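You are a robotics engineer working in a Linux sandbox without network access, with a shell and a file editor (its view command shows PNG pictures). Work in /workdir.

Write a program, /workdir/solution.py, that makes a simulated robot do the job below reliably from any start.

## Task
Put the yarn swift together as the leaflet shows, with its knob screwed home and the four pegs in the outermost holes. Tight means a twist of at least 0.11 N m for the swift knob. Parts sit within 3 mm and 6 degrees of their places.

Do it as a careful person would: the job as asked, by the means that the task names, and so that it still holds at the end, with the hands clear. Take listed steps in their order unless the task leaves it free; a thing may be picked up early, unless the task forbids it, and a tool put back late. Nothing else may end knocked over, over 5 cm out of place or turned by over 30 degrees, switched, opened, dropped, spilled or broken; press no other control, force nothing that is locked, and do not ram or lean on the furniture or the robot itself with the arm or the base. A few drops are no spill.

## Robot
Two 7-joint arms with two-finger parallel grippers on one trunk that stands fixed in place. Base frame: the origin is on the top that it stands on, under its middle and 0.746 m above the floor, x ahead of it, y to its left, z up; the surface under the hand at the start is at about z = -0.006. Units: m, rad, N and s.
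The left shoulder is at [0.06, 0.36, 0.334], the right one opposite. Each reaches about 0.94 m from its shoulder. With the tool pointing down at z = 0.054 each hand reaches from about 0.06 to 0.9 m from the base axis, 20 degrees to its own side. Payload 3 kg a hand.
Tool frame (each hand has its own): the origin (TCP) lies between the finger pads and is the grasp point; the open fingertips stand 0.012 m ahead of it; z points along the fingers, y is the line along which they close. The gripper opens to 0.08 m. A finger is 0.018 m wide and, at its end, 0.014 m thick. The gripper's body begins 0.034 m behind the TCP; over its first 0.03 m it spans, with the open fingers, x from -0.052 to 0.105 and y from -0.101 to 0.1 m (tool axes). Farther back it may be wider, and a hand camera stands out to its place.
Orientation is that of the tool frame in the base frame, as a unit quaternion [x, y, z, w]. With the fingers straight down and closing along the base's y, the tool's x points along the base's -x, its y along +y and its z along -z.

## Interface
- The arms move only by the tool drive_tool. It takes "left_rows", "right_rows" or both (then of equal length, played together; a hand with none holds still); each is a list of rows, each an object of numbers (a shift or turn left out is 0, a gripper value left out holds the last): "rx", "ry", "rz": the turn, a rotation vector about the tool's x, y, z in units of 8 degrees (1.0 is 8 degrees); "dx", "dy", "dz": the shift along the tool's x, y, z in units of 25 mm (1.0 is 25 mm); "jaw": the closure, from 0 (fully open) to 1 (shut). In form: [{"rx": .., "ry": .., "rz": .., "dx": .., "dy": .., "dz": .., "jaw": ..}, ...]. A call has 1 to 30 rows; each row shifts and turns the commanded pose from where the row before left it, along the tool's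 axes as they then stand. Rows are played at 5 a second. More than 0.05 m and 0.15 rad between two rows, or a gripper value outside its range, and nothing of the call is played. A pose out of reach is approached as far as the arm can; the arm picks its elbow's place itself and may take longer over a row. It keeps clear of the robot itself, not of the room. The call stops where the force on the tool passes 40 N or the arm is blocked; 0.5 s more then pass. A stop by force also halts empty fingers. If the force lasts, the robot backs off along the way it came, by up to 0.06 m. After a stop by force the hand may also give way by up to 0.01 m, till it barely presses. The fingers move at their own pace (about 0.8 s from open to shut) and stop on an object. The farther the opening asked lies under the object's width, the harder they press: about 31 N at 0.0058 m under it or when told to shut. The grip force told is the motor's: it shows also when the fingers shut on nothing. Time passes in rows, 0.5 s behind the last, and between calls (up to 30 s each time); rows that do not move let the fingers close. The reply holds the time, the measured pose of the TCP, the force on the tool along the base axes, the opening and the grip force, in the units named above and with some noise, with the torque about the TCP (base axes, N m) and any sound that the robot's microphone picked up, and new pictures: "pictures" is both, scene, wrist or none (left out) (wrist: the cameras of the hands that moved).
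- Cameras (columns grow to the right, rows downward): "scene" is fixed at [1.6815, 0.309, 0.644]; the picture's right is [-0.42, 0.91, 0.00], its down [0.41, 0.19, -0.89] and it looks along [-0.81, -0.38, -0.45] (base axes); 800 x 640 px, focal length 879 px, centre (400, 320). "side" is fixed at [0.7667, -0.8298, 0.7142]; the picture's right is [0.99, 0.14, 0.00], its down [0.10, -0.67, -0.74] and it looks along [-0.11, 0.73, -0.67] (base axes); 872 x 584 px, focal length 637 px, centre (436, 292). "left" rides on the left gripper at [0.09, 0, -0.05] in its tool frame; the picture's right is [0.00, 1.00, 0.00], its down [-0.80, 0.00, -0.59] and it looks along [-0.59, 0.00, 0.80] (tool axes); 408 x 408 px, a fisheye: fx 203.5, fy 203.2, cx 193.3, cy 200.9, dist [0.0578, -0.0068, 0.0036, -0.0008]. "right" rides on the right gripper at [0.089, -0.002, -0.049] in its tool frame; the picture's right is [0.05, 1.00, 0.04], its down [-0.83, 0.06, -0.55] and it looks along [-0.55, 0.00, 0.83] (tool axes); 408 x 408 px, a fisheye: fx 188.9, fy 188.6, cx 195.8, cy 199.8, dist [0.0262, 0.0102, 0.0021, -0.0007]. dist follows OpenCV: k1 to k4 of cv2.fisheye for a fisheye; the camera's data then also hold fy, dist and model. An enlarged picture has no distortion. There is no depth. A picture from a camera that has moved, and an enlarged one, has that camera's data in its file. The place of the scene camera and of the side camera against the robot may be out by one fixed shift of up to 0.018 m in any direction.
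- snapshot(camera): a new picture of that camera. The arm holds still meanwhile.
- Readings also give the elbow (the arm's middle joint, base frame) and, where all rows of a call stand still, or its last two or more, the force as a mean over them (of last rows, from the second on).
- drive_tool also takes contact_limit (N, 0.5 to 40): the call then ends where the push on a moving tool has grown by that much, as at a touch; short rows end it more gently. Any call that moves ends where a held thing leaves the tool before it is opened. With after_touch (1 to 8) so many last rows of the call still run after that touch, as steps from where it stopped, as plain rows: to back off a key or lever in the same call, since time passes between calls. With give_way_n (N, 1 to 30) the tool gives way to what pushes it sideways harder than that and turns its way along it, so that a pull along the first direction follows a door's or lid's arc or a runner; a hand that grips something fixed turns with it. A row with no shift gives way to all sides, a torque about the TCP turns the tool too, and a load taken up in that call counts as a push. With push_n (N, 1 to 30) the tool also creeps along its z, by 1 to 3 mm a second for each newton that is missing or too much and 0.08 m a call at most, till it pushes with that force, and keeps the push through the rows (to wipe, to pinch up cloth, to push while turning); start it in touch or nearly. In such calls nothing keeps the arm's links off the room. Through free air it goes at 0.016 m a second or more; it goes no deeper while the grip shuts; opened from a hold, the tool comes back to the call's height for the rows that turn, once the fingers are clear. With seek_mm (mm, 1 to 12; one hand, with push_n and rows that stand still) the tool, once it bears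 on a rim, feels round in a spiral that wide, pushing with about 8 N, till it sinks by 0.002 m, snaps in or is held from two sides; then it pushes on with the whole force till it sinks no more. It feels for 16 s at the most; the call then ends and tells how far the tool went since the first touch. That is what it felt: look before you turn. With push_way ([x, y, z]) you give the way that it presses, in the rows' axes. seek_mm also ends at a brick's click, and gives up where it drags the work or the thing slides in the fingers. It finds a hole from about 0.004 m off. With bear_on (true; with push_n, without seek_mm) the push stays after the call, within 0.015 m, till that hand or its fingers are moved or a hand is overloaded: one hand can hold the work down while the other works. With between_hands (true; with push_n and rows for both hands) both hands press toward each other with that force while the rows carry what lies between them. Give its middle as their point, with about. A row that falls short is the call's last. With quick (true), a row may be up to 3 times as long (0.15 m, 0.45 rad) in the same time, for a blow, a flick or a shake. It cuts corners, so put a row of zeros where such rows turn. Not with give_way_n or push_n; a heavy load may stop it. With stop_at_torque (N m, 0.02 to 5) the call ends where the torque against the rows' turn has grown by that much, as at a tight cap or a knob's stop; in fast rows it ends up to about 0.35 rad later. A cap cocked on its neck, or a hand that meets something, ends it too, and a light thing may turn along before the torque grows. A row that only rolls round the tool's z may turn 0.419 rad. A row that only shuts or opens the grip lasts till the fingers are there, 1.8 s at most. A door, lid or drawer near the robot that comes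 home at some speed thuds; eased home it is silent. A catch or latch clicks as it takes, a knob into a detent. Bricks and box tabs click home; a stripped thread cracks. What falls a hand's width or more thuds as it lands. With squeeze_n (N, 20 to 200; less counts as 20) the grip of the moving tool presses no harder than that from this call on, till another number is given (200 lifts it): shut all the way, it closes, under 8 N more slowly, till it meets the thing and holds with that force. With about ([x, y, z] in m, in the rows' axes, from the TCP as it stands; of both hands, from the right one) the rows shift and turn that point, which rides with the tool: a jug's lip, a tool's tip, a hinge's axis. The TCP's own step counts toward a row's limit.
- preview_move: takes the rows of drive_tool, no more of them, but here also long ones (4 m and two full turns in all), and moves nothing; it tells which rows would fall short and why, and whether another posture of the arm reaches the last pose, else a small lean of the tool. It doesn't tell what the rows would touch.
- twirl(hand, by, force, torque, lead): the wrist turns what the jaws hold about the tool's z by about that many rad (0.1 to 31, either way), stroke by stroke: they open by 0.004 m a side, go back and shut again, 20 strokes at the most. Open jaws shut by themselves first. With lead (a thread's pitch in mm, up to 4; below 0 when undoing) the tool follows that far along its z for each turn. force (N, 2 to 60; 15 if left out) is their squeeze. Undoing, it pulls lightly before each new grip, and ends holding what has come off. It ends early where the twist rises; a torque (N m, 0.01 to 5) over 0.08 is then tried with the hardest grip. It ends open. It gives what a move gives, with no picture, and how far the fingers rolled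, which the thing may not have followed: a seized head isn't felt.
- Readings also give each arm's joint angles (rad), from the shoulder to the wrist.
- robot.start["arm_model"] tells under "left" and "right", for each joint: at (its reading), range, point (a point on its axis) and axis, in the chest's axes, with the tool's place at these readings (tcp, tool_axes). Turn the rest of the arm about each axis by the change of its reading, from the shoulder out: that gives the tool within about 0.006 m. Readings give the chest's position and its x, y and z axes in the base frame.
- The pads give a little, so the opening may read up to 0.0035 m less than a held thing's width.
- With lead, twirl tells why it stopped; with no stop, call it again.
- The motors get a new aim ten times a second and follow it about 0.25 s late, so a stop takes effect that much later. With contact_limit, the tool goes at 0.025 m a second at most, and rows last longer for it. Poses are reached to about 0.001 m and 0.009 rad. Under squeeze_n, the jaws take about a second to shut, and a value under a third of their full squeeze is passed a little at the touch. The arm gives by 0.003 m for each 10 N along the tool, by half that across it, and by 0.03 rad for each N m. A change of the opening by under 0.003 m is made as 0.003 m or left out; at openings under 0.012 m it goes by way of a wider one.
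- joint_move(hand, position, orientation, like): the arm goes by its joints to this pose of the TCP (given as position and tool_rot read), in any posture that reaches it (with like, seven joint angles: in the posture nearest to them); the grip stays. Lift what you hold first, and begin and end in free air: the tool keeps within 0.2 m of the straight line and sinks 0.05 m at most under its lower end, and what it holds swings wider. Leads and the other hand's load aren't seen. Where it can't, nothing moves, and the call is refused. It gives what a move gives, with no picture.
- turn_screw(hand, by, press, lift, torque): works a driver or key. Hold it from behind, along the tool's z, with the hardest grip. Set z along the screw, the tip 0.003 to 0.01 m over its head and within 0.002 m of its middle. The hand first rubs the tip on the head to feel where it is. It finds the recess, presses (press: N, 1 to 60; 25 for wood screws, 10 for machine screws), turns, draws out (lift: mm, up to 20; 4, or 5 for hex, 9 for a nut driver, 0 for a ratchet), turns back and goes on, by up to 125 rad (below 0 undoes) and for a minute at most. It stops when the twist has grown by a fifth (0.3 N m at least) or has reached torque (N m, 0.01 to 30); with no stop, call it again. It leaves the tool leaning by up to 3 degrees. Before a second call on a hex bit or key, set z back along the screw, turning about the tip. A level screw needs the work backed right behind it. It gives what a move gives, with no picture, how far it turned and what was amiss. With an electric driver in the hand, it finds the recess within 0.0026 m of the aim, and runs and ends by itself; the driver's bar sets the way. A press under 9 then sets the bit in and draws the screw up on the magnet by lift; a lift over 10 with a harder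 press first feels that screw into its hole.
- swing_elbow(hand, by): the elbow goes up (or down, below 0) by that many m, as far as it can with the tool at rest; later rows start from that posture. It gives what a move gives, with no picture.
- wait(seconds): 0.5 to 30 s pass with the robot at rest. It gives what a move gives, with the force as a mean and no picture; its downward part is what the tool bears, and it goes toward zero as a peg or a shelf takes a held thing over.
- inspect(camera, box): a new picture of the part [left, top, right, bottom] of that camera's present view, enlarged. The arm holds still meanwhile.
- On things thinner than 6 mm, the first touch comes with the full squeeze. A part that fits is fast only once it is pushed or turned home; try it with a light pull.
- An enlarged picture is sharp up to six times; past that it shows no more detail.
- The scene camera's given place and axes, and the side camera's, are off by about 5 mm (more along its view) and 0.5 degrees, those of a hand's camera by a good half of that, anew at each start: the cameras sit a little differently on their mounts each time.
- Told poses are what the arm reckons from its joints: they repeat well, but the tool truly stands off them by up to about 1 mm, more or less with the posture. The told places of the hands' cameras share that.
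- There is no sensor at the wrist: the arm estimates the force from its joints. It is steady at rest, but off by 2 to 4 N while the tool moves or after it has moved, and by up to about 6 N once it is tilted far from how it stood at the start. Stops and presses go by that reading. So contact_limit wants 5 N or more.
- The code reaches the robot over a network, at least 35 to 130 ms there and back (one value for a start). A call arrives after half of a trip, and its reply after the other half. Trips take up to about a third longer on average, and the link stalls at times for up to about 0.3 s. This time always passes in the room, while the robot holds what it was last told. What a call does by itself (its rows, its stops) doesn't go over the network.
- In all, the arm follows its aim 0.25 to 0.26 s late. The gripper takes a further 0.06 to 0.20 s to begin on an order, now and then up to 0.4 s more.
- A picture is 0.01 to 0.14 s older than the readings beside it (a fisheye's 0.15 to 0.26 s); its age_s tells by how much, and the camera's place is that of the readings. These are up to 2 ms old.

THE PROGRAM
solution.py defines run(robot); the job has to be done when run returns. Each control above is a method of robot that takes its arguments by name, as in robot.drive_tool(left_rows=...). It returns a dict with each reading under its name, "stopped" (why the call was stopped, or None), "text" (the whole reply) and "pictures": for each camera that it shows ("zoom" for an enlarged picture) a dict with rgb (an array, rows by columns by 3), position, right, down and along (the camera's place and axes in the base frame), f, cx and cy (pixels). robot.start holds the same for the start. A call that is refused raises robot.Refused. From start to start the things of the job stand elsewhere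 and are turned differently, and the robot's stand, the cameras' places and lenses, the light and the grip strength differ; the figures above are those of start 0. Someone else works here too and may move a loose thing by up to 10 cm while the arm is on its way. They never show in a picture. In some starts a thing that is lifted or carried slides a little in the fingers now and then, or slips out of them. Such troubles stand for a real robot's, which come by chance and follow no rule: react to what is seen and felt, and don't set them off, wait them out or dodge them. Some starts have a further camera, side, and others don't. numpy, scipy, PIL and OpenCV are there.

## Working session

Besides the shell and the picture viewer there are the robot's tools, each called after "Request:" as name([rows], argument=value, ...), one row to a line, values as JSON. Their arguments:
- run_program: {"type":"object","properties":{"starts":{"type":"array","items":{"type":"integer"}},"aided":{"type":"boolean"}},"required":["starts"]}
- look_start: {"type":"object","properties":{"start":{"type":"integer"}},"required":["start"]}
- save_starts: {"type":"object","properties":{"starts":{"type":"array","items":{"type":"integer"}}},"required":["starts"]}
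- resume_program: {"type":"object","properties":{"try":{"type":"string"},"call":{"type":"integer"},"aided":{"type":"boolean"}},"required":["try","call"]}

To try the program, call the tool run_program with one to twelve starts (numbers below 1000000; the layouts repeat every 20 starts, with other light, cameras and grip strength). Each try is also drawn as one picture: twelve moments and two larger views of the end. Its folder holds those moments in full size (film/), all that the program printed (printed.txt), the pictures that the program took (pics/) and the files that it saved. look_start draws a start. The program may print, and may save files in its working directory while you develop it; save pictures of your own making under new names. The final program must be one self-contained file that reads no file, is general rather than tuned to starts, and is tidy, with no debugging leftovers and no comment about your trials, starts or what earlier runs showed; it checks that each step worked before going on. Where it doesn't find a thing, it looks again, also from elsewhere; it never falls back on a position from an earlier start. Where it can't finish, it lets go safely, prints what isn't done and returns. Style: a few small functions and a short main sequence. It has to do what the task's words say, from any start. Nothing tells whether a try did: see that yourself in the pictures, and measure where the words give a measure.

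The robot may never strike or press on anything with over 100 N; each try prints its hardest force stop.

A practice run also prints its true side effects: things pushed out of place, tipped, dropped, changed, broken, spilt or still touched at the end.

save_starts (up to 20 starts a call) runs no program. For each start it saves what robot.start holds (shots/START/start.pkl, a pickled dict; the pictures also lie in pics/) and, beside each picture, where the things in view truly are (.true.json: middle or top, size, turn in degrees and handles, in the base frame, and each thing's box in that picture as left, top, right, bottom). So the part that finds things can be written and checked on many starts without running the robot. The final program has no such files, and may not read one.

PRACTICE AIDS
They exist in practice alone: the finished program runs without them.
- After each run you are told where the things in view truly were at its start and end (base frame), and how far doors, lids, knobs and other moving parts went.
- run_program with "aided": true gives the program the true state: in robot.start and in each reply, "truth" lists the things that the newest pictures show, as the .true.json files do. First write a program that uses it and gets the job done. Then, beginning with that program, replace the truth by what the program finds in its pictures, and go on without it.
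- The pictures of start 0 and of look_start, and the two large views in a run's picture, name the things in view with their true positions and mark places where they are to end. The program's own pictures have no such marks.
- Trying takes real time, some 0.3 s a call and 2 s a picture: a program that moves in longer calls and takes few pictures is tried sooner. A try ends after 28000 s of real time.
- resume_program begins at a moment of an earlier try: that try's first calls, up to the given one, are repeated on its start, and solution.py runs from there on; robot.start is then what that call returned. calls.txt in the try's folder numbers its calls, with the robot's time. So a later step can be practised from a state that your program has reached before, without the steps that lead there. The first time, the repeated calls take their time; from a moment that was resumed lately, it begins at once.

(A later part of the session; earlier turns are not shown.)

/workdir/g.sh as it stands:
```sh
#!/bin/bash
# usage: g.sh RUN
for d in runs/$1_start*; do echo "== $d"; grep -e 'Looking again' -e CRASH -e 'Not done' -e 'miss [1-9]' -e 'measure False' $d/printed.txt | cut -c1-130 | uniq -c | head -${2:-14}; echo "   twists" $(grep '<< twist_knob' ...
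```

Request:
run_program(starts=[201,217,204,205,209,211,213,214,207,203,218,219])

```text
start 201: the program ran to its end; ended at 1263 s after 808 calls; force stops 0; side effects: none; picture: runs/040_start201/film.png
truly, at the start (base frame, m): cross foot middle [0.527, -0.37, 0.004], turned 77.0 degrees; turned spacer middle [0.754, -0.308, 0.02], turned -99.0 degrees; swift arm middle [0.824, -0.385, 0.009], turned -103.0 degrees; swift arm middle [0.907, 0.101, 0.009], turned -91.0 degrees; nylon ring middle [0.706, -0.355, 0.004], turned 56.0 degrees; skein peg middle [0.671, 0.112, 0.049], turned 88.0 degrees; skein peg middle [0.705, 0.156, 0.051], turned -54.0 degrees; skein peg middle [0.714, 0.199, 0.051], turned 78.0 degrees; skein peg middle [0.7, 0.248, 0.049], turned -28.0 degrees; swift knob middle [0.808, -0.023, 0.012], turned 155.0 degrees; yarn swift leaflet middle [0.392, -0.115, 0.125], turned 88.0 degrees; teal t-shirt middle [0.297, 0.384, 0.02], its own corners (two of the hem, then the upper outer ends) [[0.355, 0.353, -0.006], [0.344, 0.445, -0.006], [0.32, 0.477, -0.006], [0.323, 0.295, -0.006]], the middle of its top edge [0.203, 0.425, -0.006], 20% lying open
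truly, at the end (base frame, m): cross foot middle [0.736, -0.1, 0.012], turned -13.0 degrees; turned spacer middle [0.737, -0.1, 0.044], turned -55.0 degrees; swift arm middle [0.737, -0.1, 0.072], turned -105.0 degrees; swift arm middle [0.737, -0.1, 0.072], turned -13.0 degrees; nylon ring middle [0.736, -0.1, 0.085], turned 2.0 degrees; skein peg middle [0.699, -0.243, 0.114], turned 113.0 degrees; skein peg middle [0.881, -0.133, 0.114], turned -102.0 degrees; skein peg middle [0.594, -0.067, 0.114], turned 50.0 degrees; skein peg middle [0.775, 0.043, 0.114], turned -48.0 degrees; swift knob middle [0.737, -0.1, 0.102], turned 79.0 degrees; teal t-shirt middle [0.297, 0.384, 0.02], its own corners (two of the hem, then the upper outer ends) [[0.355, 0.353, -0.006], [0.344, 0.445, -0.006], [0.32, 0.477, -0.006], [0.323, 0.295, -0.006]], the middle of its top edge [0.203, 0.425, -0.006], 20% lying open
truly, parts that move: pink mailer right inner wall turns from 90 (shut) to 0 (open) degrees: 0 at the start, 0 to 0 on the way, 0 at the end; pink mailer right front ear turns from 90 (shut) to 0 (open) degrees: -0 at the start, -0 to -0 on the way, -0 at the end; pink mailer right outer wall turns from 90 (shut) to 0 (open) degrees: -0 at the start, -0 to -0 on the way, -0 at the end; pink mailer front wall turns from 90 (shut) to 0 (open) degrees: -0 at the start, -0 to -0 on the way, -0 at the end; pink mailer left front ear turns from 90 (shut) to 0 (open) degrees: -0 at the start, -0 to -0 on the way, -0 at the end

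start 217: the program ran to its end; ended at 1090 s after 690 calls; force stops 0; side effects: none; picture: runs/040_start217/film.png
truly, at the start (base frame, m): cross foot middle [0.306, -0.243, 0.015], turned -130.0 degrees; turned spacer middle [0.727, -0.305, 0.018], turned 16.0 degrees; swift arm middle [0.495, -0.368, 0.016], turned 91.0 degrees; swift arm middle [0.839, -0.041, 0.016], turned -137.0 degrees; nylon ring middle [0.405, -0.296, 0.011], turned -124.0 degrees; skein peg middle [0.689, 0.067, 0.055], turned 7.0 degrees; skein peg middle [0.718, 0.097, 0.055], turned 133.0 degrees; skein peg middle [0.747, 0.127, 0.055], turned -132.0 degrees; skein peg middle [0.776, 0.158, 0.055], turned -125.0 degrees; swift knob middle [0.778, -0.232, 0.015], turned 0.0 degrees; teal t-shirt middle [0.497, 0.521, 0.028], its own corners (two of the hem, then the upper outer ends) [[0.53, 0.464, 0.001], [0.57, 0.547, 0.001], [0.567, 0.587, 0.001], [0.472, 0.431, 0.001]], the middle of its top edge [0.44, 0.605, 0.002], 20% lying open; spindle foot middle [0.613, -0.119, 0.054], turned 46.0 degrees; green project board middle [0.637, -0.142, 0.012], turned 46.0 degrees
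truly, at the end (base frame, m): cross foot middle [0.613, -0.118, 0.018], turned 131.0 degrees; turned spacer middle [0.613, -0.118, 0.048], turned 9.0 degrees; swift arm middle [0.613, -0.119, 0.075], turned 39.0 degrees; swift arm middle [0.612, -0.118, 0.075], turned 129.0 degrees; nylon ring middle [0.613, -0.118, 0.087], turned -104.0 degrees; skein peg middle [0.7, -0.227, 0.115], turned 13.0 degrees; skein peg middle [0.721, -0.03, 0.115], turned 126.0 degrees; skein peg middle [0.525, -0.009, 0.115], turned -77.0 degrees; skein peg middle [0.504, -0.206, 0.115], turned -87.0 degrees; swift knob middle [0.613, -0.118, 0.103], turned 136.0 degrees; teal t-shirt middle [0.497, 0.521, 0.028], its own corners (two of the hem, then the upper outer ends) [[0.53, 0.464, 0.001], [0.57, 0.547, 0.001], [0.567, 0.587, 0.001], [0.472, 0.431, 0.001]], the middle of its top edge [0.44, 0.605, 0.002], 20% lying open

start 204: the program ran to its end; ended at 1000 s after 616 calls; force stops 0; side effects: none; picture: runs/040_start204/film.png
truly, at the start (base frame, m): cross foot middle [0.489, -0.16, 0.011], turned -105.0 degrees; turned spacer middle [0.737, -0.284, 0.015], turned -97.0 degrees; swift arm middle [0.479, -0.361, 0.008], turned -164.0 degrees; swift arm middle [0.843, 0.042, 0.008], turned -109.0 degrees; nylon ring middle [0.704, -0.35, -0.004], turned 124.0 degrees; skein peg middle [0.661, 0.14, 0.049], turned 146.0 degrees; skein peg middle [0.662, 0.188, 0.047], turned -46.0 degrees; skein peg middle [0.705, 0.214, 0.049], turned -74.0 degrees; skein peg middle [0.727, 0.251, 0.049], turned 60.0 degrees; swift knob middle [0.699, 0.104, 0.011], turned 173.0 degrees; yarn swift leaflet middle [0.311, 0.077, 0.125], turned 76.0 degrees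; spindle foot middle [0.63, -0.064, 0.048], turned 60.0 degrees; green project board middle [0.659, -0.081, 0.004], turned 60.0 degrees
truly, at the end (base frame, m): cross foot middle [0.629, -0.064, 0.011], turned -33.0 degrees; turned spacer middle [0.629, -0.064, 0.042], turned -81.0 degrees; swift arm middle [0.629, -0.065, 0.07], turned -126.0 degrees; swift arm middle [0.629, -0.065, 0.07], turned -36.0 degrees; nylon ring middle [0.629, -0.065, 0.082], turned -143.0 degrees; skein peg middle [0.745, -0.148, 0.11], turned 113.0 degrees; skein peg middle [0.713, 0.052, 0.11], turned -53.0 degrees; skein peg middle [0.512, 0.019, 0.11], turned -107.0 degrees; skein peg middle [0.545, -0.181, 0.11], turned 85.0 degrees; swift knob middle [0.629, -0.064, 0.098], turned 157.0 degrees; teal t-shirt middle [0.37, 0.531, 0.02], its own corners (two of the hem, then the upper outer ends) [[0.415, 0.483, -0.006], [0.434, 0.573, -0.006], [0.422, 0.612, -0.007], [0.366, 0.438, -0.007]], the middle of its top edge [0.294, 0.6, -0.006], 20% lying open

start 205: the program ran to its end; ended at 1039 s after 624 calls; force stops 0; side effects: none; picture: runs/040_start205/film.png
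truly, at the start (base frame, m): cross foot middle [0.508, -0.013, 0.01], turned -171.0 degrees; turned spacer middle [0.584, -0.399, 0.019], turned -175.0 degrees; swift arm middle [0.572, -0.318, 0.008], turned -129.0 degrees; swift arm middle [0.838, 0.015, 0.008], turned -129.0 degrees; nylon ring middle [0.431, -0.362, 0.003], turned 114.0 degrees; skein peg middle [0.689, 0.128, 0.05], turned 7.0 degrees; skein peg middle [0.699, 0.182, 0.048], turned 3.0 degrees; skein peg middle [0.744, 0.198, 0.05], turned -152.0 degrees; skein peg middle [0.75, 0.244, 0.048], turned 26.0 degrees; swift knob middle [0.812, 0.067, 0.01], turned 118.0 degrees; spindle foot middle [0.628, -0.078, 0.049], turned 52.0 degrees; green project board middle [0.656, -0.1, 0.004], turned 52.0 degrees; yarn swift leaflet middle [0.3, 0.061, 0.124], turned 52.0 degrees
truly, at the end (base frame, m): cross foot middle [0.628, -0.078, 0.011], turned 141.0 degrees; turned spacer middle [0.628, -0.078, 0.043], turned 176.0 degrees; swift arm middle [0.627, -0.079, 0.072], turned -130.0 degrees; swift arm middle [0.627, -0.078, 0.071], turned 140.0 degrees; nylon ring middle [0.628, -0.078, 0.084], turned 98.0 degrees; skein peg middle [0.742, -0.174, 0.114], turned -39.0 degrees; skein peg middle [0.724, 0.036, 0.114], turned -13.0 degrees; skein peg middle [0.513, 0.017, 0.114], turned -169.0 degrees; skein peg middle [0.531, -0.192, 0.114], turned 10.0 degrees; swift knob middle [0.628, -0.078, 0.101], turned 31.0 degrees; teal t-shirt middle [0.451, 0.546, 0.019], its own corners (two of the hem, then the upper outer ends) [[0.489, 0.493, -0.007], [0.521, 0.579, -0.007], [0.514, 0.619, -0.008], [0.435, 0.454, -0.008]], the middle of its top edge [0.386, 0.624, -0.007], 20% lying open

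start 209: the program ran to its end; ended at 1518 s after 1451 calls; force stops 0; side effects: none; picture: runs/040_start209/film.png
truly, at the start (base frame, m): cross foot middle [0.329, -0.195, 0.008], turned -152.0 degrees; turned spacer middle [0.42, -0.341, 0.019], turned -160.0 degrees; swift arm middle [0.639, -0.324, 0.008], turned -125.0 degrees; swift arm middle [0.841, -0.007, 0.008], turned -135.0 degrees; nylon ring middle [0.447, -0.38, 0.004], turned 4.0 degrees; skein peg middle [0.68, 0.09, 0.048], turned -137.0 degrees; skein peg middle [0.708, 0.122, 0.048], turned -107.0 degrees; skein peg middle [0.736, 0.154, 0.048], turned -26.0 degrees; skein peg middle [0.747, 0.203, 0.046], turned -84.0 degrees; swift knob middle [0.731, -0.044, 0.011], turned -12.0 degrees; spindle foot middle [0.612, -0.101, 0.047], turned 49.0 degrees; green project board middle [0.637, -0.123, 0.004], turned 49.0 degrees; yarn swift leaflet middle [0.334, 0.103, 0.125], turned 48.0 degrees
truly, at the end (base frame, m): cross foot middle [0.619, -0.102, 0.011], turned -42.0 degrees; turned spacer middle [0.619, -0.101, 0.041], turned -176.0 degrees; swift arm middle [0.619, -0.102, 0.069], turned -131.0 degrees; swift arm middle [0.619, -0.102, 0.069], turned -42.0 degrees; nylon ring middle [0.619, -0.102, 0.081], turned 79.0 degrees; skein peg middle [0.68, 0.09, 0.048], turned -137.0 degrees; skein peg middle [0.708, 0.122, 0.048], turned -107.0 degrees; skein peg middle [0.736, 0.154, 0.048], turned -26.0 degrees; skein peg middle [0.747, 0.203, 0.046], turned -84.0 degrees; swift knob middle [0.619, -0.102, 0.102], turned 113.0 degrees; teal t-shirt middle [0.468, 0.533, 0.02], its own corners (two of the hem, then the upper outer ends) [[0.504, 0.478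, -0.006], [0.54, 0.562, -0.006], [0.535, 0.603, -0.007], [0.447, 0.443, -0.007]], the middle of its top edge [0.407, 0.615, -0.006], 20% lying open

start 211: the program ran to its end; ended at 1123 s after 731 calls; force stops 0; side effects: none; picture: runs/040_start211/film.png
truly, at the start (base frame, m): cross foot middle [0.449, -0.107, 0.014], turned 5.0 degrees; turned spacer middle [0.77, -0.263, 0.016], turned -143.0 degrees; swift arm middle [0.622, -0.336, 0.013], turned -114.0 degrees; swift arm middle [0.852, 0.024, 0.013], turned -129.0 degrees; nylon ring middle [0.524, -0.266, 0.009], turned -44.0 degrees; skein peg middle [0.669, 0.104, 0.052], turned 57.0 degrees; skein peg middle [0.676, 0.159, 0.05], turned 130.0 degrees; skein peg middle [0.715, 0.174, 0.052], turned 71.0 degrees; skein peg middle [0.722, 0.226, 0.05], turned -139.0 degrees; swift knob middle [0.758, -0.171, 0.016], turned -133.0 degrees; spindle foot middle [0.63, -0.092, 0.052], turned 57.0 degrees; green project board middle [0.658, -0.11, 0.01], turned 57.0 degrees; yarn swift leaflet middle [0.285, 0.013, 0.13], turned 57.0 degrees
truly, at the end (base frame, m): cross foot middle [0.631, -0.092, 0.016], turned 122.0 degrees; turned spacer middle [0.631, -0.092, 0.046], turned -155.0 degrees; swift arm middle [0.632, -0.092, 0.073], turned -150.0 degrees; swift arm middle [0.631, -0.092, 0.073], turned -60.0 degrees; nylon ring middle [0.631, -0.093, 0.085], turned 172.0 degrees; skein peg middle [0.7, -0.213, 0.112], turned 33.0 degrees; skein peg middle [0.753, -0.022, 0.112], turned 117.0 degrees; skein peg middle [0.562, 0.029, 0.112], turned -45.0 degrees; skein peg middle [0.511, -0.162, 0.112], turned -148.0 degrees; swift knob middle [0.631, -0.092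, 0.1], turned -87.0 degrees; teal t-shirt middle [0.395, 0.514, 0.025], its own corners (two of the hem, then the upper outer ends) [[0.438, 0.465, -0.001], [0.462, 0.553, -0.001], [0.451, 0.593, -0.001], [0.387, 0.421, -0.001]], the middle of its top edge [0.323, 0.586, -0.001], 20% lying open

start 213: the program ran to its end; ended at 1061 s after 653 calls; force stops 0; side effects: none; picture: runs/040_start213/film.png
truly, at the start (base frame, m): cross foot middle [0.468, -0.009, 0.01], turned 59.0 degrees; turned spacer middle [0.527, -0.214, 0.021], turned -128.0 degrees; swift arm middle [0.613, -0.271, 0.01], turned -134.0 degrees; swift arm middle [0.831, 0.084, 0.01], turned -124.0 degrees; nylon ring middle [0.637, -0.296, 0.006], turned 32.0 degrees; skein peg middle [0.636, 0.182, 0.048], turned -121.0 degrees; skein peg middle [0.678, 0.2, 0.05], turned 30.0 degrees; skein peg middle [0.701, 0.236, 0.05], turned 56.0 degrees; skein peg middle [0.725, 0.271, 0.05], turned -117.0 degrees; swift knob middle [0.751, -0.129, 0.013], turned -110.0 degrees; spindle foot middle [0.612, -0.036, 0.05], turned 56.0 degrees; green project board middle [0.64, -0.055, 0.007], turned 56.0 degrees; yarn swift leaflet middle [0.345, 0.144, 0.127], turned 70.0 degrees
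truly, at the end (base frame, m): cross foot middle [0.609, -0.036, 0.013], turned -39.0 degrees; turned spacer middle [0.61, -0.036, 0.044], turned -29.0 degrees; swift arm middle [0.609, -0.036, 0.071], turned -130.0 degrees; swift arm middle [0.609, -0.036, 0.071], turned -40.0 degrees; nylon ring middle [0.609, -0.036, 0.084], turned 7.0 degrees; skein peg middle [0.718, -0.128, 0.112], turned -39.0 degrees; skein peg middle [0.701, 0.074, 0.112], turned 26.0 degrees; skein peg middle [0.5, 0.056, 0.112], turned 20.0 degrees; skein peg middle [0.518, -0.145, 0.112], turned -151.0 degrees; swift knob middle [0.609, -0.036, 0.1], turned -80.0 degrees; teal t-shirt middle [0.384, 0.572, 0.022], its own corners (two of the hem, then the upper outer ends) [[0.426, 0.522, -0.004], [0.451, 0.611, -0.004], [0.44, 0.65, -0.005], [0.375, 0.479, -0.005]], the middle of its top edge [0.312, 0.645, -0.004], 20% lying open

start 214: the program ran to its end; ended at 1082 s after 666 calls; force stops 0; side effects: none; picture: runs/040_start214/film.png
truly, at the start (base frame, m): cross foot middle [0.394, -0.165, 0.008], turned 75.0 degrees; turned spacer middle [0.449, -0.296, 0.017], turned -131.0 degrees; swift arm middle [0.58, -0.269, 0.007], turned -119.0 degrees; swift arm middle [0.814, -0.008, 0.007], turned -128.0 degrees; nylon ring middle [0.441, -0.403, 0.003], turned -165.0 degrees; skein peg middle [0.675, 0.098, 0.046], turned 53.0 degrees; skein peg middle [0.699, 0.132, 0.046], turned 53.0 degrees; skein peg middle [0.724, 0.165, 0.046], turned 53.0 degrees; skein peg middle [0.749, 0.199, 0.046], turned 47.0 degrees; swift knob middle [0.716, 0.04, 0.01], turned 131.0 degrees; spindle foot middle [0.623, -0.095, 0.046], turned 53.0 degrees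; green project board middle [0.649, -0.114, 0.004], turned 53.0 degrees; yarn swift leaflet middle [0.325, 0.053, 0.124], turned 51.0 degrees
truly, at the end (base frame, m): cross foot middle [0.625, -0.095, 0.01], turned 142.0 degrees; turned spacer middle [0.625, -0.095, 0.04], turned -119.0 degrees; swift arm middle [0.625, -0.095, 0.067], turned -131.0 degrees; swift arm middle [0.625, -0.095, 0.067], turned -40.0 degrees; nylon ring middle [0.625, -0.095, 0.079], turned 148.0 degrees; skein peg middle [0.73, -0.185, 0.106], turned 65.0 degrees; skein peg middle [0.519, -0.005, 0.106], turned 81.0 degrees; skein peg middle [0.715, 0.011, 0.106], turned 47.0 degrees; skein peg middle [0.535, -0.201, 0.106], turned 71.0 degrees; swift knob middle [0.625, -0.095, 0.094], turned 25.0 degrees; teal t-shirt middle [0.427, 0.526, 0.019], its own corners (two of the hem, then the upper outer ends) [[0.467, 0.474, -0.007], [0.496, 0.561, -0.007], [0.488, 0.6, -0.007], [0.414, 0.434, -0.007]], the middle of its top edge [0.36, 0.602, -0.007], 20% lying open

start 207: the program ran to its end; ended at 1915 s after 1438 calls; force stops 0; side effects: none; picture: runs/040_start207/film.png
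truly, at the start (base frame, m): cross foot middle [0.395, -0.12, 0.012], turned 63.0 degrees; turned spacer middle [0.719, -0.246, 0.023], turned 123.0 degrees; swift arm middle [0.578, -0.323, 0.012], turned -129.0 degrees; swift arm middle [0.835, 0.004, 0.012], turned -127.0 degrees; nylon ring middle [0.479, -0.355, 0.007], turned -153.0 degrees; skein peg middle [0.67, 0.125, 0.054], turned 53.0 degrees; skein peg middle [0.697, 0.161, 0.054], turned 53.0 degrees; skein peg middle [0.724, 0.197, 0.054], turned -157.0 degrees; skein peg middle [0.736, 0.255, 0.052], turned 103.0 degrees; swift knob middle [0.696, 0.036, 0.015], turned 138.0 degrees; yarn swift leaflet middle [0.301, 0.062, 0.128], turned 56.0 degrees; spindle foot middle [0.615, -0.084, 0.054], turned 53.0 degrees; green project board middle [0.643, -0.105, 0.008], turned 53.0 degrees
truly, at the end (base frame, m): cross foot middle [0.616, -0.082, 0.015], turned -37.0 degrees; turned spacer middle [0.616, -0.081, 0.047], turned -57.0 degrees; swift arm middle [0.616, -0.081, 0.076], turned -125.0 degrees; swift arm middle [0.616, -0.081, 0.076], turned 145.0 degrees; nylon ring middle [0.617, -0.082, 0.089], turned -79.0 degrees; skein peg middle [0.67, 0.125, 0.054], turned 53.0 degrees; skein peg middle [0.697, 0.161, 0.054], turned 53.0 degrees; skein peg middle [0.724, 0.197, 0.054], turned -157.0 degrees; skein peg middle [0.736, 0.255, 0.052], turned 103.0 degrees; swift knob middle [0.454, -0.261, 0.015], turned 68.0 degrees; teal t-shirt middle [0.422, 0.535, 0.023], its own corners (two of the hem, then the upper outer ends) [[0.461, 0.483, -0.003], [0.49, 0.57, -0.003], [0.482, 0.61, -0.004], [0.408, 0.443, -0.004]], the middle of its top edge [0.354, 0.612, -0.003], 20% lying open

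start 203: the program ran to its end; ended at 1017 s after 603 calls; force stops 0; side effects: none; picture: runs/040_start203/film.png
truly, at the start (base frame, m): cross foot middle [0.356, -0.204, 0.011], turned 45.0 degrees; turned spacer middle [0.584, -0.349, 0.019], turned 52.0 degrees; swift arm middle [0.504, -0.389, 0.008], turned -112.0 degrees; swift arm middle [0.726, -0.024, 0.008], turned -115.0 degrees; nylon ring middle [0.384, -0.461, 0.003], turned 42.0 degrees; skein peg middle [0.548, 0.077, 0.049], turned 59.0 degrees; skein peg middle [0.57, 0.115, 0.049], turned 7.0 degrees; skein peg middle [0.593, 0.153, 0.049], turned 177.0 degrees; skein peg middle [0.615, 0.191, 0.049], turned -70.0 degrees; swift knob middle [0.61, -0.076, 0.01], turned 109.0 degrees; spindle foot middle [0.515, -0.132, 0.049], turned 59.0 degrees; green project board middle [0.545, -0.149, 0.004], turned 59.0 degrees
truly, at the end (base frame, m): cross foot middle [0.518, -0.134, 0.011], turned 147.0 degrees; turned spacer middle [0.518, -0.135, 0.042], turned -143.0 degrees; swift arm middle [0.518, -0.135, 0.071], turned -125.0 degrees; swift arm middle [0.518, -0.135, 0.071], turned -35.0 degrees; nylon ring middle [0.518, -0.135, 0.083], turned 140.0 degrees; skein peg middle [0.639, -0.219, 0.112], turned 42.0 degrees; skein peg middle [0.397, -0.052, 0.112], turned 20.0 degrees; skein peg middle [0.601, -0.015, 0.112], turned -173.0 degrees; skein peg middle [0.434, -0.256, 0.112], turned -74.0 degrees; swift knob middle [0.518, -0.134, 0.1], turned 0.0 degrees

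start 218: the program ran to its end; ended at 1149 s after 710 calls; force stops 0; side effects: none; picture: runs/040_start218/film.png
truly, at the start (base frame, m): cross foot middle [0.439, -0.126, 0.014], turned 7.0 degrees; turned spacer middle [0.668, -0.276, 0.024], turned -145.0 degrees; swift arm middle [0.727, -0.359, 0.005], turned 40.0 degrees; swift arm middle [0.85, -0.097, 0.013], turned -124.0 degrees; nylon ring middle [0.439, -0.477, 0.008], turned 168.0 degrees; skein peg middle [0.693, 0.025, 0.053], turned 57.0 degrees; skein peg middle [0.723, 0.055, 0.053], turned 29.0 degrees; skein peg middle [0.753, 0.086, 0.053], turned -72.0 degrees; skein peg middle [0.783, 0.116, 0.053], turned 93.0 degrees; swift knob middle [0.74, -0.105, 0.015], turned -1.0 degrees; yarn swift leaflet middle [0.297, 0.009, 0.13], turned 45.0 degrees; spindle foot middle [0.614, -0.164, 0.053], turned 45.0 degrees; green project board middle [0.637, -0.187, 0.009], turned 45.0 degrees
truly, at the end (base frame, m): cross foot middle [0.611, -0.164, 0.016], turned 132.0 degrees; turned spacer middle [0.611, -0.164, 0.046], turned -28.0 degrees; swift arm middle [0.611, -0.165, 0.074], turned 41.0 degrees; swift arm middle [0.611, -0.165, 0.074], turned -49.0 degrees; nylon ring middle [0.611, -0.164, 0.086], turned -113.0 degrees; skein peg middle [0.504, -0.259, 0.114], turned 66.0 degrees; skein peg middle [0.705, -0.272, 0.114], turned 102.0 degrees; skein peg middle [0.517, -0.057, 0.114], turned -49.0 degrees; skein peg middle [0.719, -0.071, 0.114], turned 74.0 degrees; swift knob middle [0.611, -0.164, 0.102], turned 130.0 degrees; teal t-shirt middle [0.507, 0.478, 0.025], its own corners (two of the hem, then the upper outer ends) [[0.539, 0.42, -0.001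], [0.58, 0.503, -0.001], [0.577, 0.543, -0.002], [0.48, 0.388, -0.002]], the middle of its top edge [0.451, 0.563, -0.001], 20% lying open

start 219: the program ran to its end; ended at 1117 s after 729 calls; force stops 0; side effects: none; picture: runs/040_start219/film.png
truly, at the start (base frame, m): cross foot middle [0.406, -0.18, 0.016], turned 11.0 degrees; turned spacer middle [0.716, -0.324, 0.025], turned -13.0 degrees; swift arm middle [0.323, -0.458, 0.015], turned -100.0 degrees; swift arm middle [0.798, -0.141, 0.015], turned -126.0 degrees; nylon ring middle [0.577, -0.488, 0.007], turned -58.0 degrees; skein peg middle [0.642, -0.029, 0.054], turned -43.0 degrees; skein peg middle [0.672, 0.001, 0.054], turned 155.0 degrees; skein peg middle [0.677, 0.043, 0.052], turned -33.0 degrees; skein peg middle [0.73, 0.062, 0.054], turned -38.0 degrees; swift knob middle [0.69, -0.116, 0.017], turned -30.0 degrees; spindle foot middle [0.566, -0.217, 0.054], turned 46.0 degrees; green project board middle [0.59, -0.239, 0.011], turned 46.0 degrees; yarn swift leaflet middle [0.247, -0.048, 0.132], turned 46.0 degrees
truly, at the end (base frame, m): cross foot middle [0.57, -0.215, 0.018], turned 134.0 degrees; turned spacer middle [0.57, -0.215, 0.048], turned -51.0 degrees; swift arm middle [0.57, -0.216, 0.075], turned 42.0 degrees; swift arm middle [0.57, -0.216, 0.075], turned -48.0 degrees; nylon ring middle [0.57, -0.216, 0.087], turned 89.0 degrees; skein peg middle [0.664, -0.321, 0.115], turned -47.0 degrees; skein peg middle [0.476, -0.111, 0.115], turned 168.0 degrees; skein peg middle [0.675, -0.121, 0.115], turned -27.0 degrees; skein peg middle [0.466, -0.31, 0.115], turned 7.0 degrees; swift knob middle [0.57, -0.215, 0.103], turned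 144.0 degrees; teal t-shirt middle [0.45, 0.423, 0.027], its own corners (two of the hem, then the upper outer ends) [[0.483, 0.366, 0.001], [0.523, 0.449, 0.001], [0.52, 0.49, 0.0], [0.425, 0.333, 0.0]], the middle of its top edge [0.393, 0.507, 0.001], 20% lying open
```

```bash
cd /workdir && ./g.sh 040 && echo ---- && cat runs/040_start209/printed.txt | tail -80
```

```text
== runs/040_start201
      2 Looking again, as the upper arm had to be drawn nearer.
      1   ledge 28 miss 1
      1   ledge 16 miss 1
      1   ledge 16 miss 2
      1   ledge 16 miss 3
      1   ledge 16 miss 4
      1   ledge 16 miss 5
      1 Looking again, as the upper arm keeps catching.
      1   ledge 16 miss 1
   twists 0.1 0.14 0.09 0.23 0.24 0.57
== runs/040_start203
      1   ledge 12 miss 1
   twists 0.1 0.11 0.06 0.17 0.18 0.36 0.53
== runs/040_start204
      1   ledge 16 miss 1
   twists 0.11 0.11 0.17 0.15 0.2 0.42
== runs/040_start205
   twists 0.11 0.13 0.12 0.1 0.15 0.18 0.32 0.34
== runs/040_start207
      1   #30 measure False 0.00 spindle foot [616.4 -82.4   1.7] tilt [-0.1 -0.1] yaw -126.9 d [0. 0. 0.] r [-0. -0. -0.]
      1   ledge 26 miss 1
      1   #32 measure False 0.00 spindle foot [616.4 -82.4   1.7] tilt [-0.1 -0.1] yaw -126.9 d [0. 0. 0.] r [-0. -0. -0.]
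      1   ledge 26 miss 2
      1   ledge 17 miss 1
      1   ledge 17 miss 2
      1   ledge 17 miss 3
      1   ledge 17 miss 4
      1   ledge 17 miss 5
      1 Looking again, as the upper arm keeps catching.
      1 Looking again, as there is no clear way for the left hand.
      2 Looking again, as the right camera cannot get there.
     16 Looking again, as no hand can bring the knob to its place.
      1 Not done: knob, tightening, peg, peg, peg, peg
   twists
== runs/040_start209
      1   ledge 74 miss 1
      1   ledge 11 miss 1
      1   #24 measure False 0.10 spacer [ 426.9 -341.6    0.4] tilt [-0.3  4.2] yaw 48.5 d [ 5.93 -0.5   1.75] r [-4.21 -0.29  0.  ]
      1 Looking again, as the spacer is not where it was.
      1   #40 measure False 0.00 spindle foot [ 614.  -100.9   -2.4] tilt [ 0. -0.] yaw 48.9 d [0. 0. 0.] r [-0. -0. -0.]
      1   ledge 24 miss 1
      1   #42 measure False 0.00 spindle foot [ 614.  -100.9   -2.4] tilt [ 0. -0.] yaw 48.9 d [0. 0. 0.] r [-0. -0. -0.]
      1   ledge 24 miss 2
      1   #44 measure False 0.00 spindle foot [ 614.  -100.9   -2.4] tilt [ 0. -0.] yaw 48.9 d [0. 0. 0.] r [-0. -0. -0.]
      1   ledge 24 miss 3
      1   #46 measure False 0.00 spindle foot [ 614.  -100.9   -2.4] tilt [ 0. -0.] yaw 48.9 d [0. 0. 0.] r [-0. -0. -0.]
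      1   ledge 24 miss 4
      1   ledge 0 miss 1
      1   ledge 0 miss 2
   twists
== runs/040_start211
      1   ledge 11 miss 1
      1   ledge 11 miss 2
      1   ledge 11 miss 3
      1   #77 measure False 0.11 upper arm [ 626.2 -107.    64. ] tilt [-0.5 -0.4] yaw -33.5 d [ -2.86 -15.1    0.53] r [ 0.25 -0.33  1.01
      1   #81 measure False 0.04 lower arm [628.8 -82.6  63.7] tilt [-0.1 -0.1] yaw 47.4 d [-0.65  9.39 -0.11] r [ 0.02  0.02 -8.09]
      1   #83 measure False 0.02 lower arm [629.6 -92.   63.8] tilt [-0.1 -0.1] yaw 55.4 d [0.18 0.02 0.  ] r [ 0.    0.   -0.01]
      1   #85 measure False 0.01 lower arm [629.4 -86.7  63.7] tilt [-0.1 -0.1] yaw 51.3 d [-0.01  5.26 -0.05] r [ 0.01  0.   -4.13]
      1 Looking again, as the swift is not where it was.
   twists 0.12 0.15 0.13 0.18 0.33 0.35
== runs/040_start213
      1   #52 measure False 0.00 spindle foot [612.3 -35.8   1.5] tilt [ 0.1 -0. ] yaw 56.7 d [0. 0. 0.] r [-0. -0. -0.]
      1   ledge 18 miss 1
      1   ledge 7 miss 1
      1   #57 measure False 0.43 spindle foot [612.3 -35.5   2. ] tilt [ 0.1 -0.1] yaw 56.5 d [-0.05  0.66  0.03] r [-0.   -0.   -0.01]
      1   ledge 7 miss 2
   twists 0.12 0.18 0.18 0.19 0.42
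== runs/040_start214
   twists 0.09 0.15 0.17 0.19 0.36
== runs/040_start217
      1 Looking again, as the upper arm slipped out of the fingers.
      1   ledge 0 miss 1
   twists 0.09 0.14 0.18 0.18 0.27 0.23
== runs/040_start218
      1   ledge 0 miss 1
      1 Looking again, as a move was stopped: stopped (right hand): the held thing left the tool; the commanded pose is now the measured o
      1   ledge 16 miss 1
      1   ledge 16 miss 2
      1   ledge 9 miss 1
   twists 0.05 0.12 0.1 0.18 0.34 0.29
== runs/040_start219
      1   ledge 11 miss 1
      1   ledge 11 miss 2
      1   #34 measure False 0.00 spindle foot [ 566.7 -217.9    5.1] tilt [-0.  0.] yaw -134.0 d [0. 0. 0.] r [ 0. -0. -0.]
      1   ledge 24 miss 1
      1   ledge 24 miss 2
      1 Looking again, as the upper arm slipped out of the fingers.
      1   ledge 27 miss 1
      1   ledge 16 miss 1
      1   ledge 16 miss 2
      1   ledge 16 miss 3
      1   ledge 16 miss 4
   twists 0.08 0.11 0.15 0.17 0.17 0.45
----
```

```bash
cd /workdir && cat src/90_job.py && cat tail_log.py tail_dev.py
```

```text
# ---------------------------------------------------------------- the job

TIGHT = 0.2


def is_seated(part, seat):
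    error = inv(pose_of(seat)) @ part.pose
    if part.kind is KNOB:
        return norm(error[:2, 3]) < 5 * MM and abs(error[2, 3]) < 12 * MM
    twist = wrap(heading(error[:3, 0]), np.pi) if part.kind in BARS else 0
    return (norm(error[:2, 3]) < 2.7 * MM and -3 * MM < error[2, 3] < 2.3 * MM
            and error[2, 2] > np.cos(4 * DEG) and abs(twist) < 4 * DEG)


def get_at(bench, part):
    """The hand that can take a part, once it is drawn in or what is in its way is moved."""
    if hand := bench.holder(part) or taker(bench, part, bench.others(part)):
        return hand
    if part.kind in BARS and not taker(bench, part, []):
        draw_nearer(bench, part)
        raise Trouble(f"the {part.kind.name} had to be drawn nearer")
    if crowd := crowd_round(bench, part):
        for other in crowd:
            move_aside(bench, other)
    elif way := way_to_uncover(bench, part):
        move_swift(bench, *way)
    return taker(bench, part, bench.others(part))


def move_aside(bench, part):
    """Move a part to a spot that it can be mounted from, if a hand can."""
    hand = get_at(bench, part)
    spot = hand and spot_aside(bench, part, hand)
    return spot and transfer(bench, part, spot)


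def make_way(bench):
    """Move the parts that would be under the swift or out of reach when their turn comes."""
    for part in sorted(bench.loose(*STACK, PEG), key=lambda part: not bench.holder(part)):
        if bench.holder(part) and part.kind is bench.due:
            return
        if bench.holder(part) or not is_handy(bench, part, part.pose):
            move_aside(bench, part)


def mount_next(bench):
    """Put a part of the kind that is due into its seat; False if no hand can."""
    def effort(part, seat):
        return 0 if is_stuck(part, seat) else best_plan(bench, part, seat).cost

    kind, seats, parts = bench.due, open_seats(bench, bench.due), bench.next_parts()
    for seat in sorted(seats, key=lambda seat: not any(is_stuck(part, seat) for part in parts)):
        part = min(parts, key=lambda part: effort(part, seat))
        if part.kind is kind and (is_seated(part, seat) or transfer(bench, part, seat)):
            if not is_seated(part, seat):
                raise Trouble(f"the {kind.name} does not sit right")
            bench.swift.append(part)
            return True
    return False


def run_down(bench, hand):
    """Twirl the knob down its thread until it is felt and seen to bear on the ring."""
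    foot, knob = bench.mounted(FOOT, KNOB)
    grasp = shift(-knob.centre) @ hand.aim
    for _ in range(10):
        at_seat = hand.twirl(10)
        hand.rest()
        if not measure_swift(bench, hand, knob, 2 * MM, TWIRLED):
            raise Trouble("the knob is not where it was")
        wound = rotvec_of(inv(grasp) @ hand.aim)[2]
        hand.drive(shift(knob.centre) @ grasp @ turn(wrap(wound, KNOB.period) * Z))
        if at_seat and foot.local(knob.pose[:3, 3])[2] < KNOB_HOME + 2:
            return
    raise Trouble("the knob does not run down its thread")


def twist_knob(hand):
    """Turn the knob on a little, bearing down so that the feet stay; the twist that it took."""
    height = hand.tool[2, 3]
    hand.set_gap(0)
    hand.play([{}] * 6 + [{"rz": 0.5 / 8}] * 10, push_n=5)
    loaded = hand.reading("moment")[2]
    hand.set_gap(hand.gap + 0.012)
    twist, hand.aim = loaded - hand.reading("moment")[2], hand.tool
    hand.drive(above(hand.aim, height - hand.aim[2, 3]))
    return twist


def screw_home(bench):
    """Run the knob down, then tighten it until the last four twists average high enough."""
    arm, knob = bench.mounted(UPPER_ARM, KNOB)
    plan = approach(bench, knob, seat_of(bench, KNOB))
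    if plan is NO_PLAN:
        raise Trouble("the knob cannot be reached")
    reach_for(knob, plan)
    run_down(bench, plan.hand)
    twists = []
    while sum(twists[-4:]) < 4 * TIGHT:
        if len(twists) == 20:
            raise Trouble("the knob does not get tight")
        twists.append(twist_knob(plan.hand))
    bench.tight = True
    let_go(plan.hand, STANDOFF)
    measure_swift(bench, plan.hand, arm, turns=TWIRLED)


def check_result(bench):
    """See that all pegs are still in their places, and line the arms up with the feet."""
    foot, arm = bench.mounted(FOOT, LOWER_ARM)
    for _ in range(3):
        hand = review_swift(bench)
        for peg in bench.mounted(PEG):
            if not measure(bench, peg, hand.look_at(peg), SLIDE, SPIN):
                bench.forget(peg)
                raise Trouble("a peg has left its place")
        askew = wrap(heading(foot.axes[:, 0]) - heading(arm.axes[:, 0]), np.pi)
        if abs(askew) < 2.5 * DEG:
            return
        move_swift(bench, np.zeros(3), askew)
    raise Trouble("the arms do not stay in line with the feet")


def assemble(bench, attempt):
    if not bench.swift:
        get_bearings(bench, 0.4 * np.sin(2 * attempt))
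    take_stock(bench)
    while len(bench.mounted(PEG)) < 4:
        if bench.due in BARS:
            make_way(bench)
        if bench.due is PEG and not bench.tight:
            screw_home(bench)
        if mount_next(bench):
            continue
        if not (move_aside(bench, bench.next_parts()[0]) and mount_next(bench)):
            raise Trouble(f"no hand can bring the {bench.due.name} to its place")
    check_result(bench)


def back_off(bench):
    """Draw the hands up from the work, leaving behind anything but a known load."""
    for hand in bench.hands:
        hand.rest()
        hand.mishaps.append(hand.aim)
        with suppress(Trouble):
            if hand.load:
                check_load(bench, hand)
        if hand.aim[2, 3] < 0.2:
            if not hand.load:
                hand.set_gap(hand.gap + 0.012)
            hand.drive(above(hand.aim, LIFT), 0.06)


def finish(bench):
    """Put back what is still held, or else set it down below, and take the hands away."""
    for hand in bench.hands:
        with suppress(Trouble, bench.robot.Refused):
            if hand.load:
                put_back(bench, hand)
        with suppress(Trouble):
            bench.park(hand)
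        if hand.load:
            hand.drive(above(hand.aim, -hand.aim[2, 3]), 0.025, contact_limit=TOUCH)
            let_go(hand, 0.25)


def run(robot):
    bench = Bench(robot)
    for attempt in range(20):
        try:
            assemble(bench, attempt)
            print("The swift is assembled, with its knob tight and four pegs in the outer holes.")
            break
        except (Trouble, robot.Refused) as trouble:
            print(f"Looking again, as {trouble}.")
            back_off(bench)
    else:
        undone = [kind.name for kind in STACK[max(len(bench.swift), 1):]]
        undone += ["tightening"] * (not bench.tight) + ["peg"] * (4 - len(bench.mounted(PEG)))
        print("Not done:", ", ".join(undone or ["the last check"]))
    finish(bench)
import pickle as _pickle, time as _time
np.set_printoptions(suppress=True,linewidth=200)
LOG=[]; _NV=[0]
def _show(p): return f"{p.kind.name} {(p.pose[:3,3]/MM).round(1)} tilt {(p.pose[:2,2]/DEG).round(1)} yaw {heading(p.pose[:3,0])/DEG:.1f}"
def _delta(a,b): return f"d {((b[:3,3]-a[:3,3])/MM).round(2)} r {(rotvec_of(b@inv(a))/DEG).round(2)}"
_measure=measure; _best_fit=best_fit; _last=[None]
def best_fit(fits):
    _last[0]=_best_fit(fits); return _last[0]
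def measure(bench,part,views,*a,**k):
    before=part.pose; ok=_measure(bench,part,views,*a,**k); f=_last[0]
    print(f'  #{len(LOG)} measure {ok} {f.support:.2f}',_show(f.part),_delta(before,f.part.pose))
    LOG.append(dict(kind=part.kind.name,scale=part.scale,before=before,after=f.part.pose,support=f.support,args=a,views=[v.number for v in views],others=[(o.kind.name,o.pose,o.scale) for o in bench.others(part)]))
    return ok
_look=Hand.look; VIEWS=[]
def look(self,*a,**k):
    v=_look(self,*a,**k); v.number=len(VIEWS)
    VIEWS.append(({k:x for k,x in v.picture.items() if k!='rgb'},v.tool,v.mount,self.gap,self.side)); return v
Hand.look=look
_drive=Hand.drive
def drive(self,goal,*a,**k):
    ok=_drive(self,goal,*a,**k)
    print(f"  t{self.reply['time_s']} drive {self.side} {ok} {(goal[:3,3]/MM).round()} {_delta(goal,self.tool)} F {self.reading('wrist_force')} gap {self.gap/MM:.1f} {self.reply['stopped'] or ''} {self.reply.get('sound') or ''}")
    return ok
Hand.drive=drive
_jump=Hand.jump
def jump(self,goal,*a):
    _jump(self,goal,*a)
    print(f"  t{self.reply['time_s']} jump {self.side} {(goal[:3,3]/MM).round()} yaw {heading(-goal[:3,0])/DEG:.0f} lean {np.arccos(min(1,-goal[2,2]))/DEG:.0f} gap {self.gap/MM:.1f} dq {abs(self.arm.solve(goal)-self.reading('joint angles')).max():.2f}")
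Hand.jump=jump
_set_gap=Hand.set_gap
def set_gap(self,g,*a,**k):
    _set_gap(self,g,*a,**k); print(f"  t{self.reply['time_s']} gap {g/MM:.1f} -> {self.gap/MM:.1f} grip {self.reading('grasp_force')} F {self.reading('wrist_force')} {self.reply['stopped'] or ''}")
Hand.set_gap=set_gap
def dump():
    _pickle.dump((LOG,VIEWS),open('log.pkl','wb')); print('\n'*3000)
import traceback as _tb
def _wrap(name,fmt):
    f=globals()[name]
    def g(*a,**k):
        t=_time.process_time(); print('>>',name,*[x.kind.name if isinstance(x,Part) else x.name for x in a if isinstance(x,(Part,Kind))])
        r=f(*a,**k)
        if fmt: print('<<',name,fmt(r,*a),f'cpu {_time.process_time()-t:.1f}')
        return r
    globals()[name]=g
_pl=lambda r,*a: 'NO_PLAN' if r is NO_PLAN else f'{r.hand.side} {r.cost:.1f} {(r.grip[:3,3]/MM).round()} pitch {np.arccos(-r.grip[2,2].clip(-1,1))/DEG:.0f}'
for _n,_f in dict(approach=_pl,take_stock=None,find_workplace=lambda r,*a:_show(r)+f' {r.scale:.3f}',calibrate_on_foot=lambda r,b,h,f:f'{_last[0].support:.2f} {_delta(np.eye(4),_last[0].correction)} {_show(f)} {f.scale:.4f}',
    locate_board=lambda r,b,v:f'{_last[0].support:.2f} '+_show(b.board),spot_aside=lambda r,*a:r and (r.place[:3,3]/MM).round(),transfer=lambda r,b,p,s:f'{r} {_show(p)} off {(inv(pose_of(s))@p.pose)[:3,3].round(4)/MM}',
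    draw_nearer=None,press_home=lambda r,b,h,s:f'{_last[0].support:.2f} {_show(_last[0].part)} off {(inv(_last[0].part.pose@s.place)@h.load.pose)[:3,3].round(4)/MM}',find_on_swift=lambda r,*a:r and _show(r),twist_knob=lambda r,*a:round(r,2),screw_home=None,check_result=None,find_fallen=lambda r,*a:r and _show(r),
    search=lambda r,*a:' | '.join(f'{f.support:.2f} {_show(f.part)}' for f in r[:2]),find_leaflet=lambda r,*a:f'{r.support:.2f} {_show(r.part)}').items(): _wrap(_n,_f)
_twirl=Hand.twirl
def twirl(self,*a):
    r=_twirl(self,*a); print(f"  t{self.reply['time_s']} twirl {r} rolled {self.reply.get('fingers rolled')} strokes {self.reply.get('strokes')} {self.reply['stopped']}"); return r
Hand.twirl=twirl
def wiggle_past(h,s,l,m,_f=wiggle_past):
    print(f'  ledge {l/MM:.0f} miss {m}'); return _f(h,s,l,m)
def follow(self,poses,_f=Hand.follow,**k):
    r=_f(self,poses,**k)
    if k.get('contact_limit')==10: print(f"  t{self.reply['time_s']} press {r} {_delta(poses[-1],self.tool)} F {self.reading('wrist_force')} {self.reply['stopped'] or ''}")
    return r
Hand.follow=follow
def is_seen(bench,part,views,_f=is_seen):
    r=_f(bench,part,views); print('  seen',r,part.kind.name,round(fit(part,views,bench.others(part),1.5*MM,1.5*DEG).support,2)); return r
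def _truth(robot):
    for t in robot.snapshot(camera='scene').get('truth',[]): print('TRUTH',t['name'],t['centre'],t.get('yaw'),t.get('tilt'))
def back_off(bench,_f=back_off):
    _f(bench); _truth(bench.robot)
def rest(self,_f=Hand.rest):
    _f(self)
    if self.reply['time_s']>2400: raise RuntimeError('too long')
Hand.rest=rest
_run=run
def run(robot):
    try: _run(robot)
    except Exception: print('CRASH'); _tb.print_exc(file=__import__('sys').stdout)
    _truth(robot); print('CPU',_time.process_time()); dump()
```

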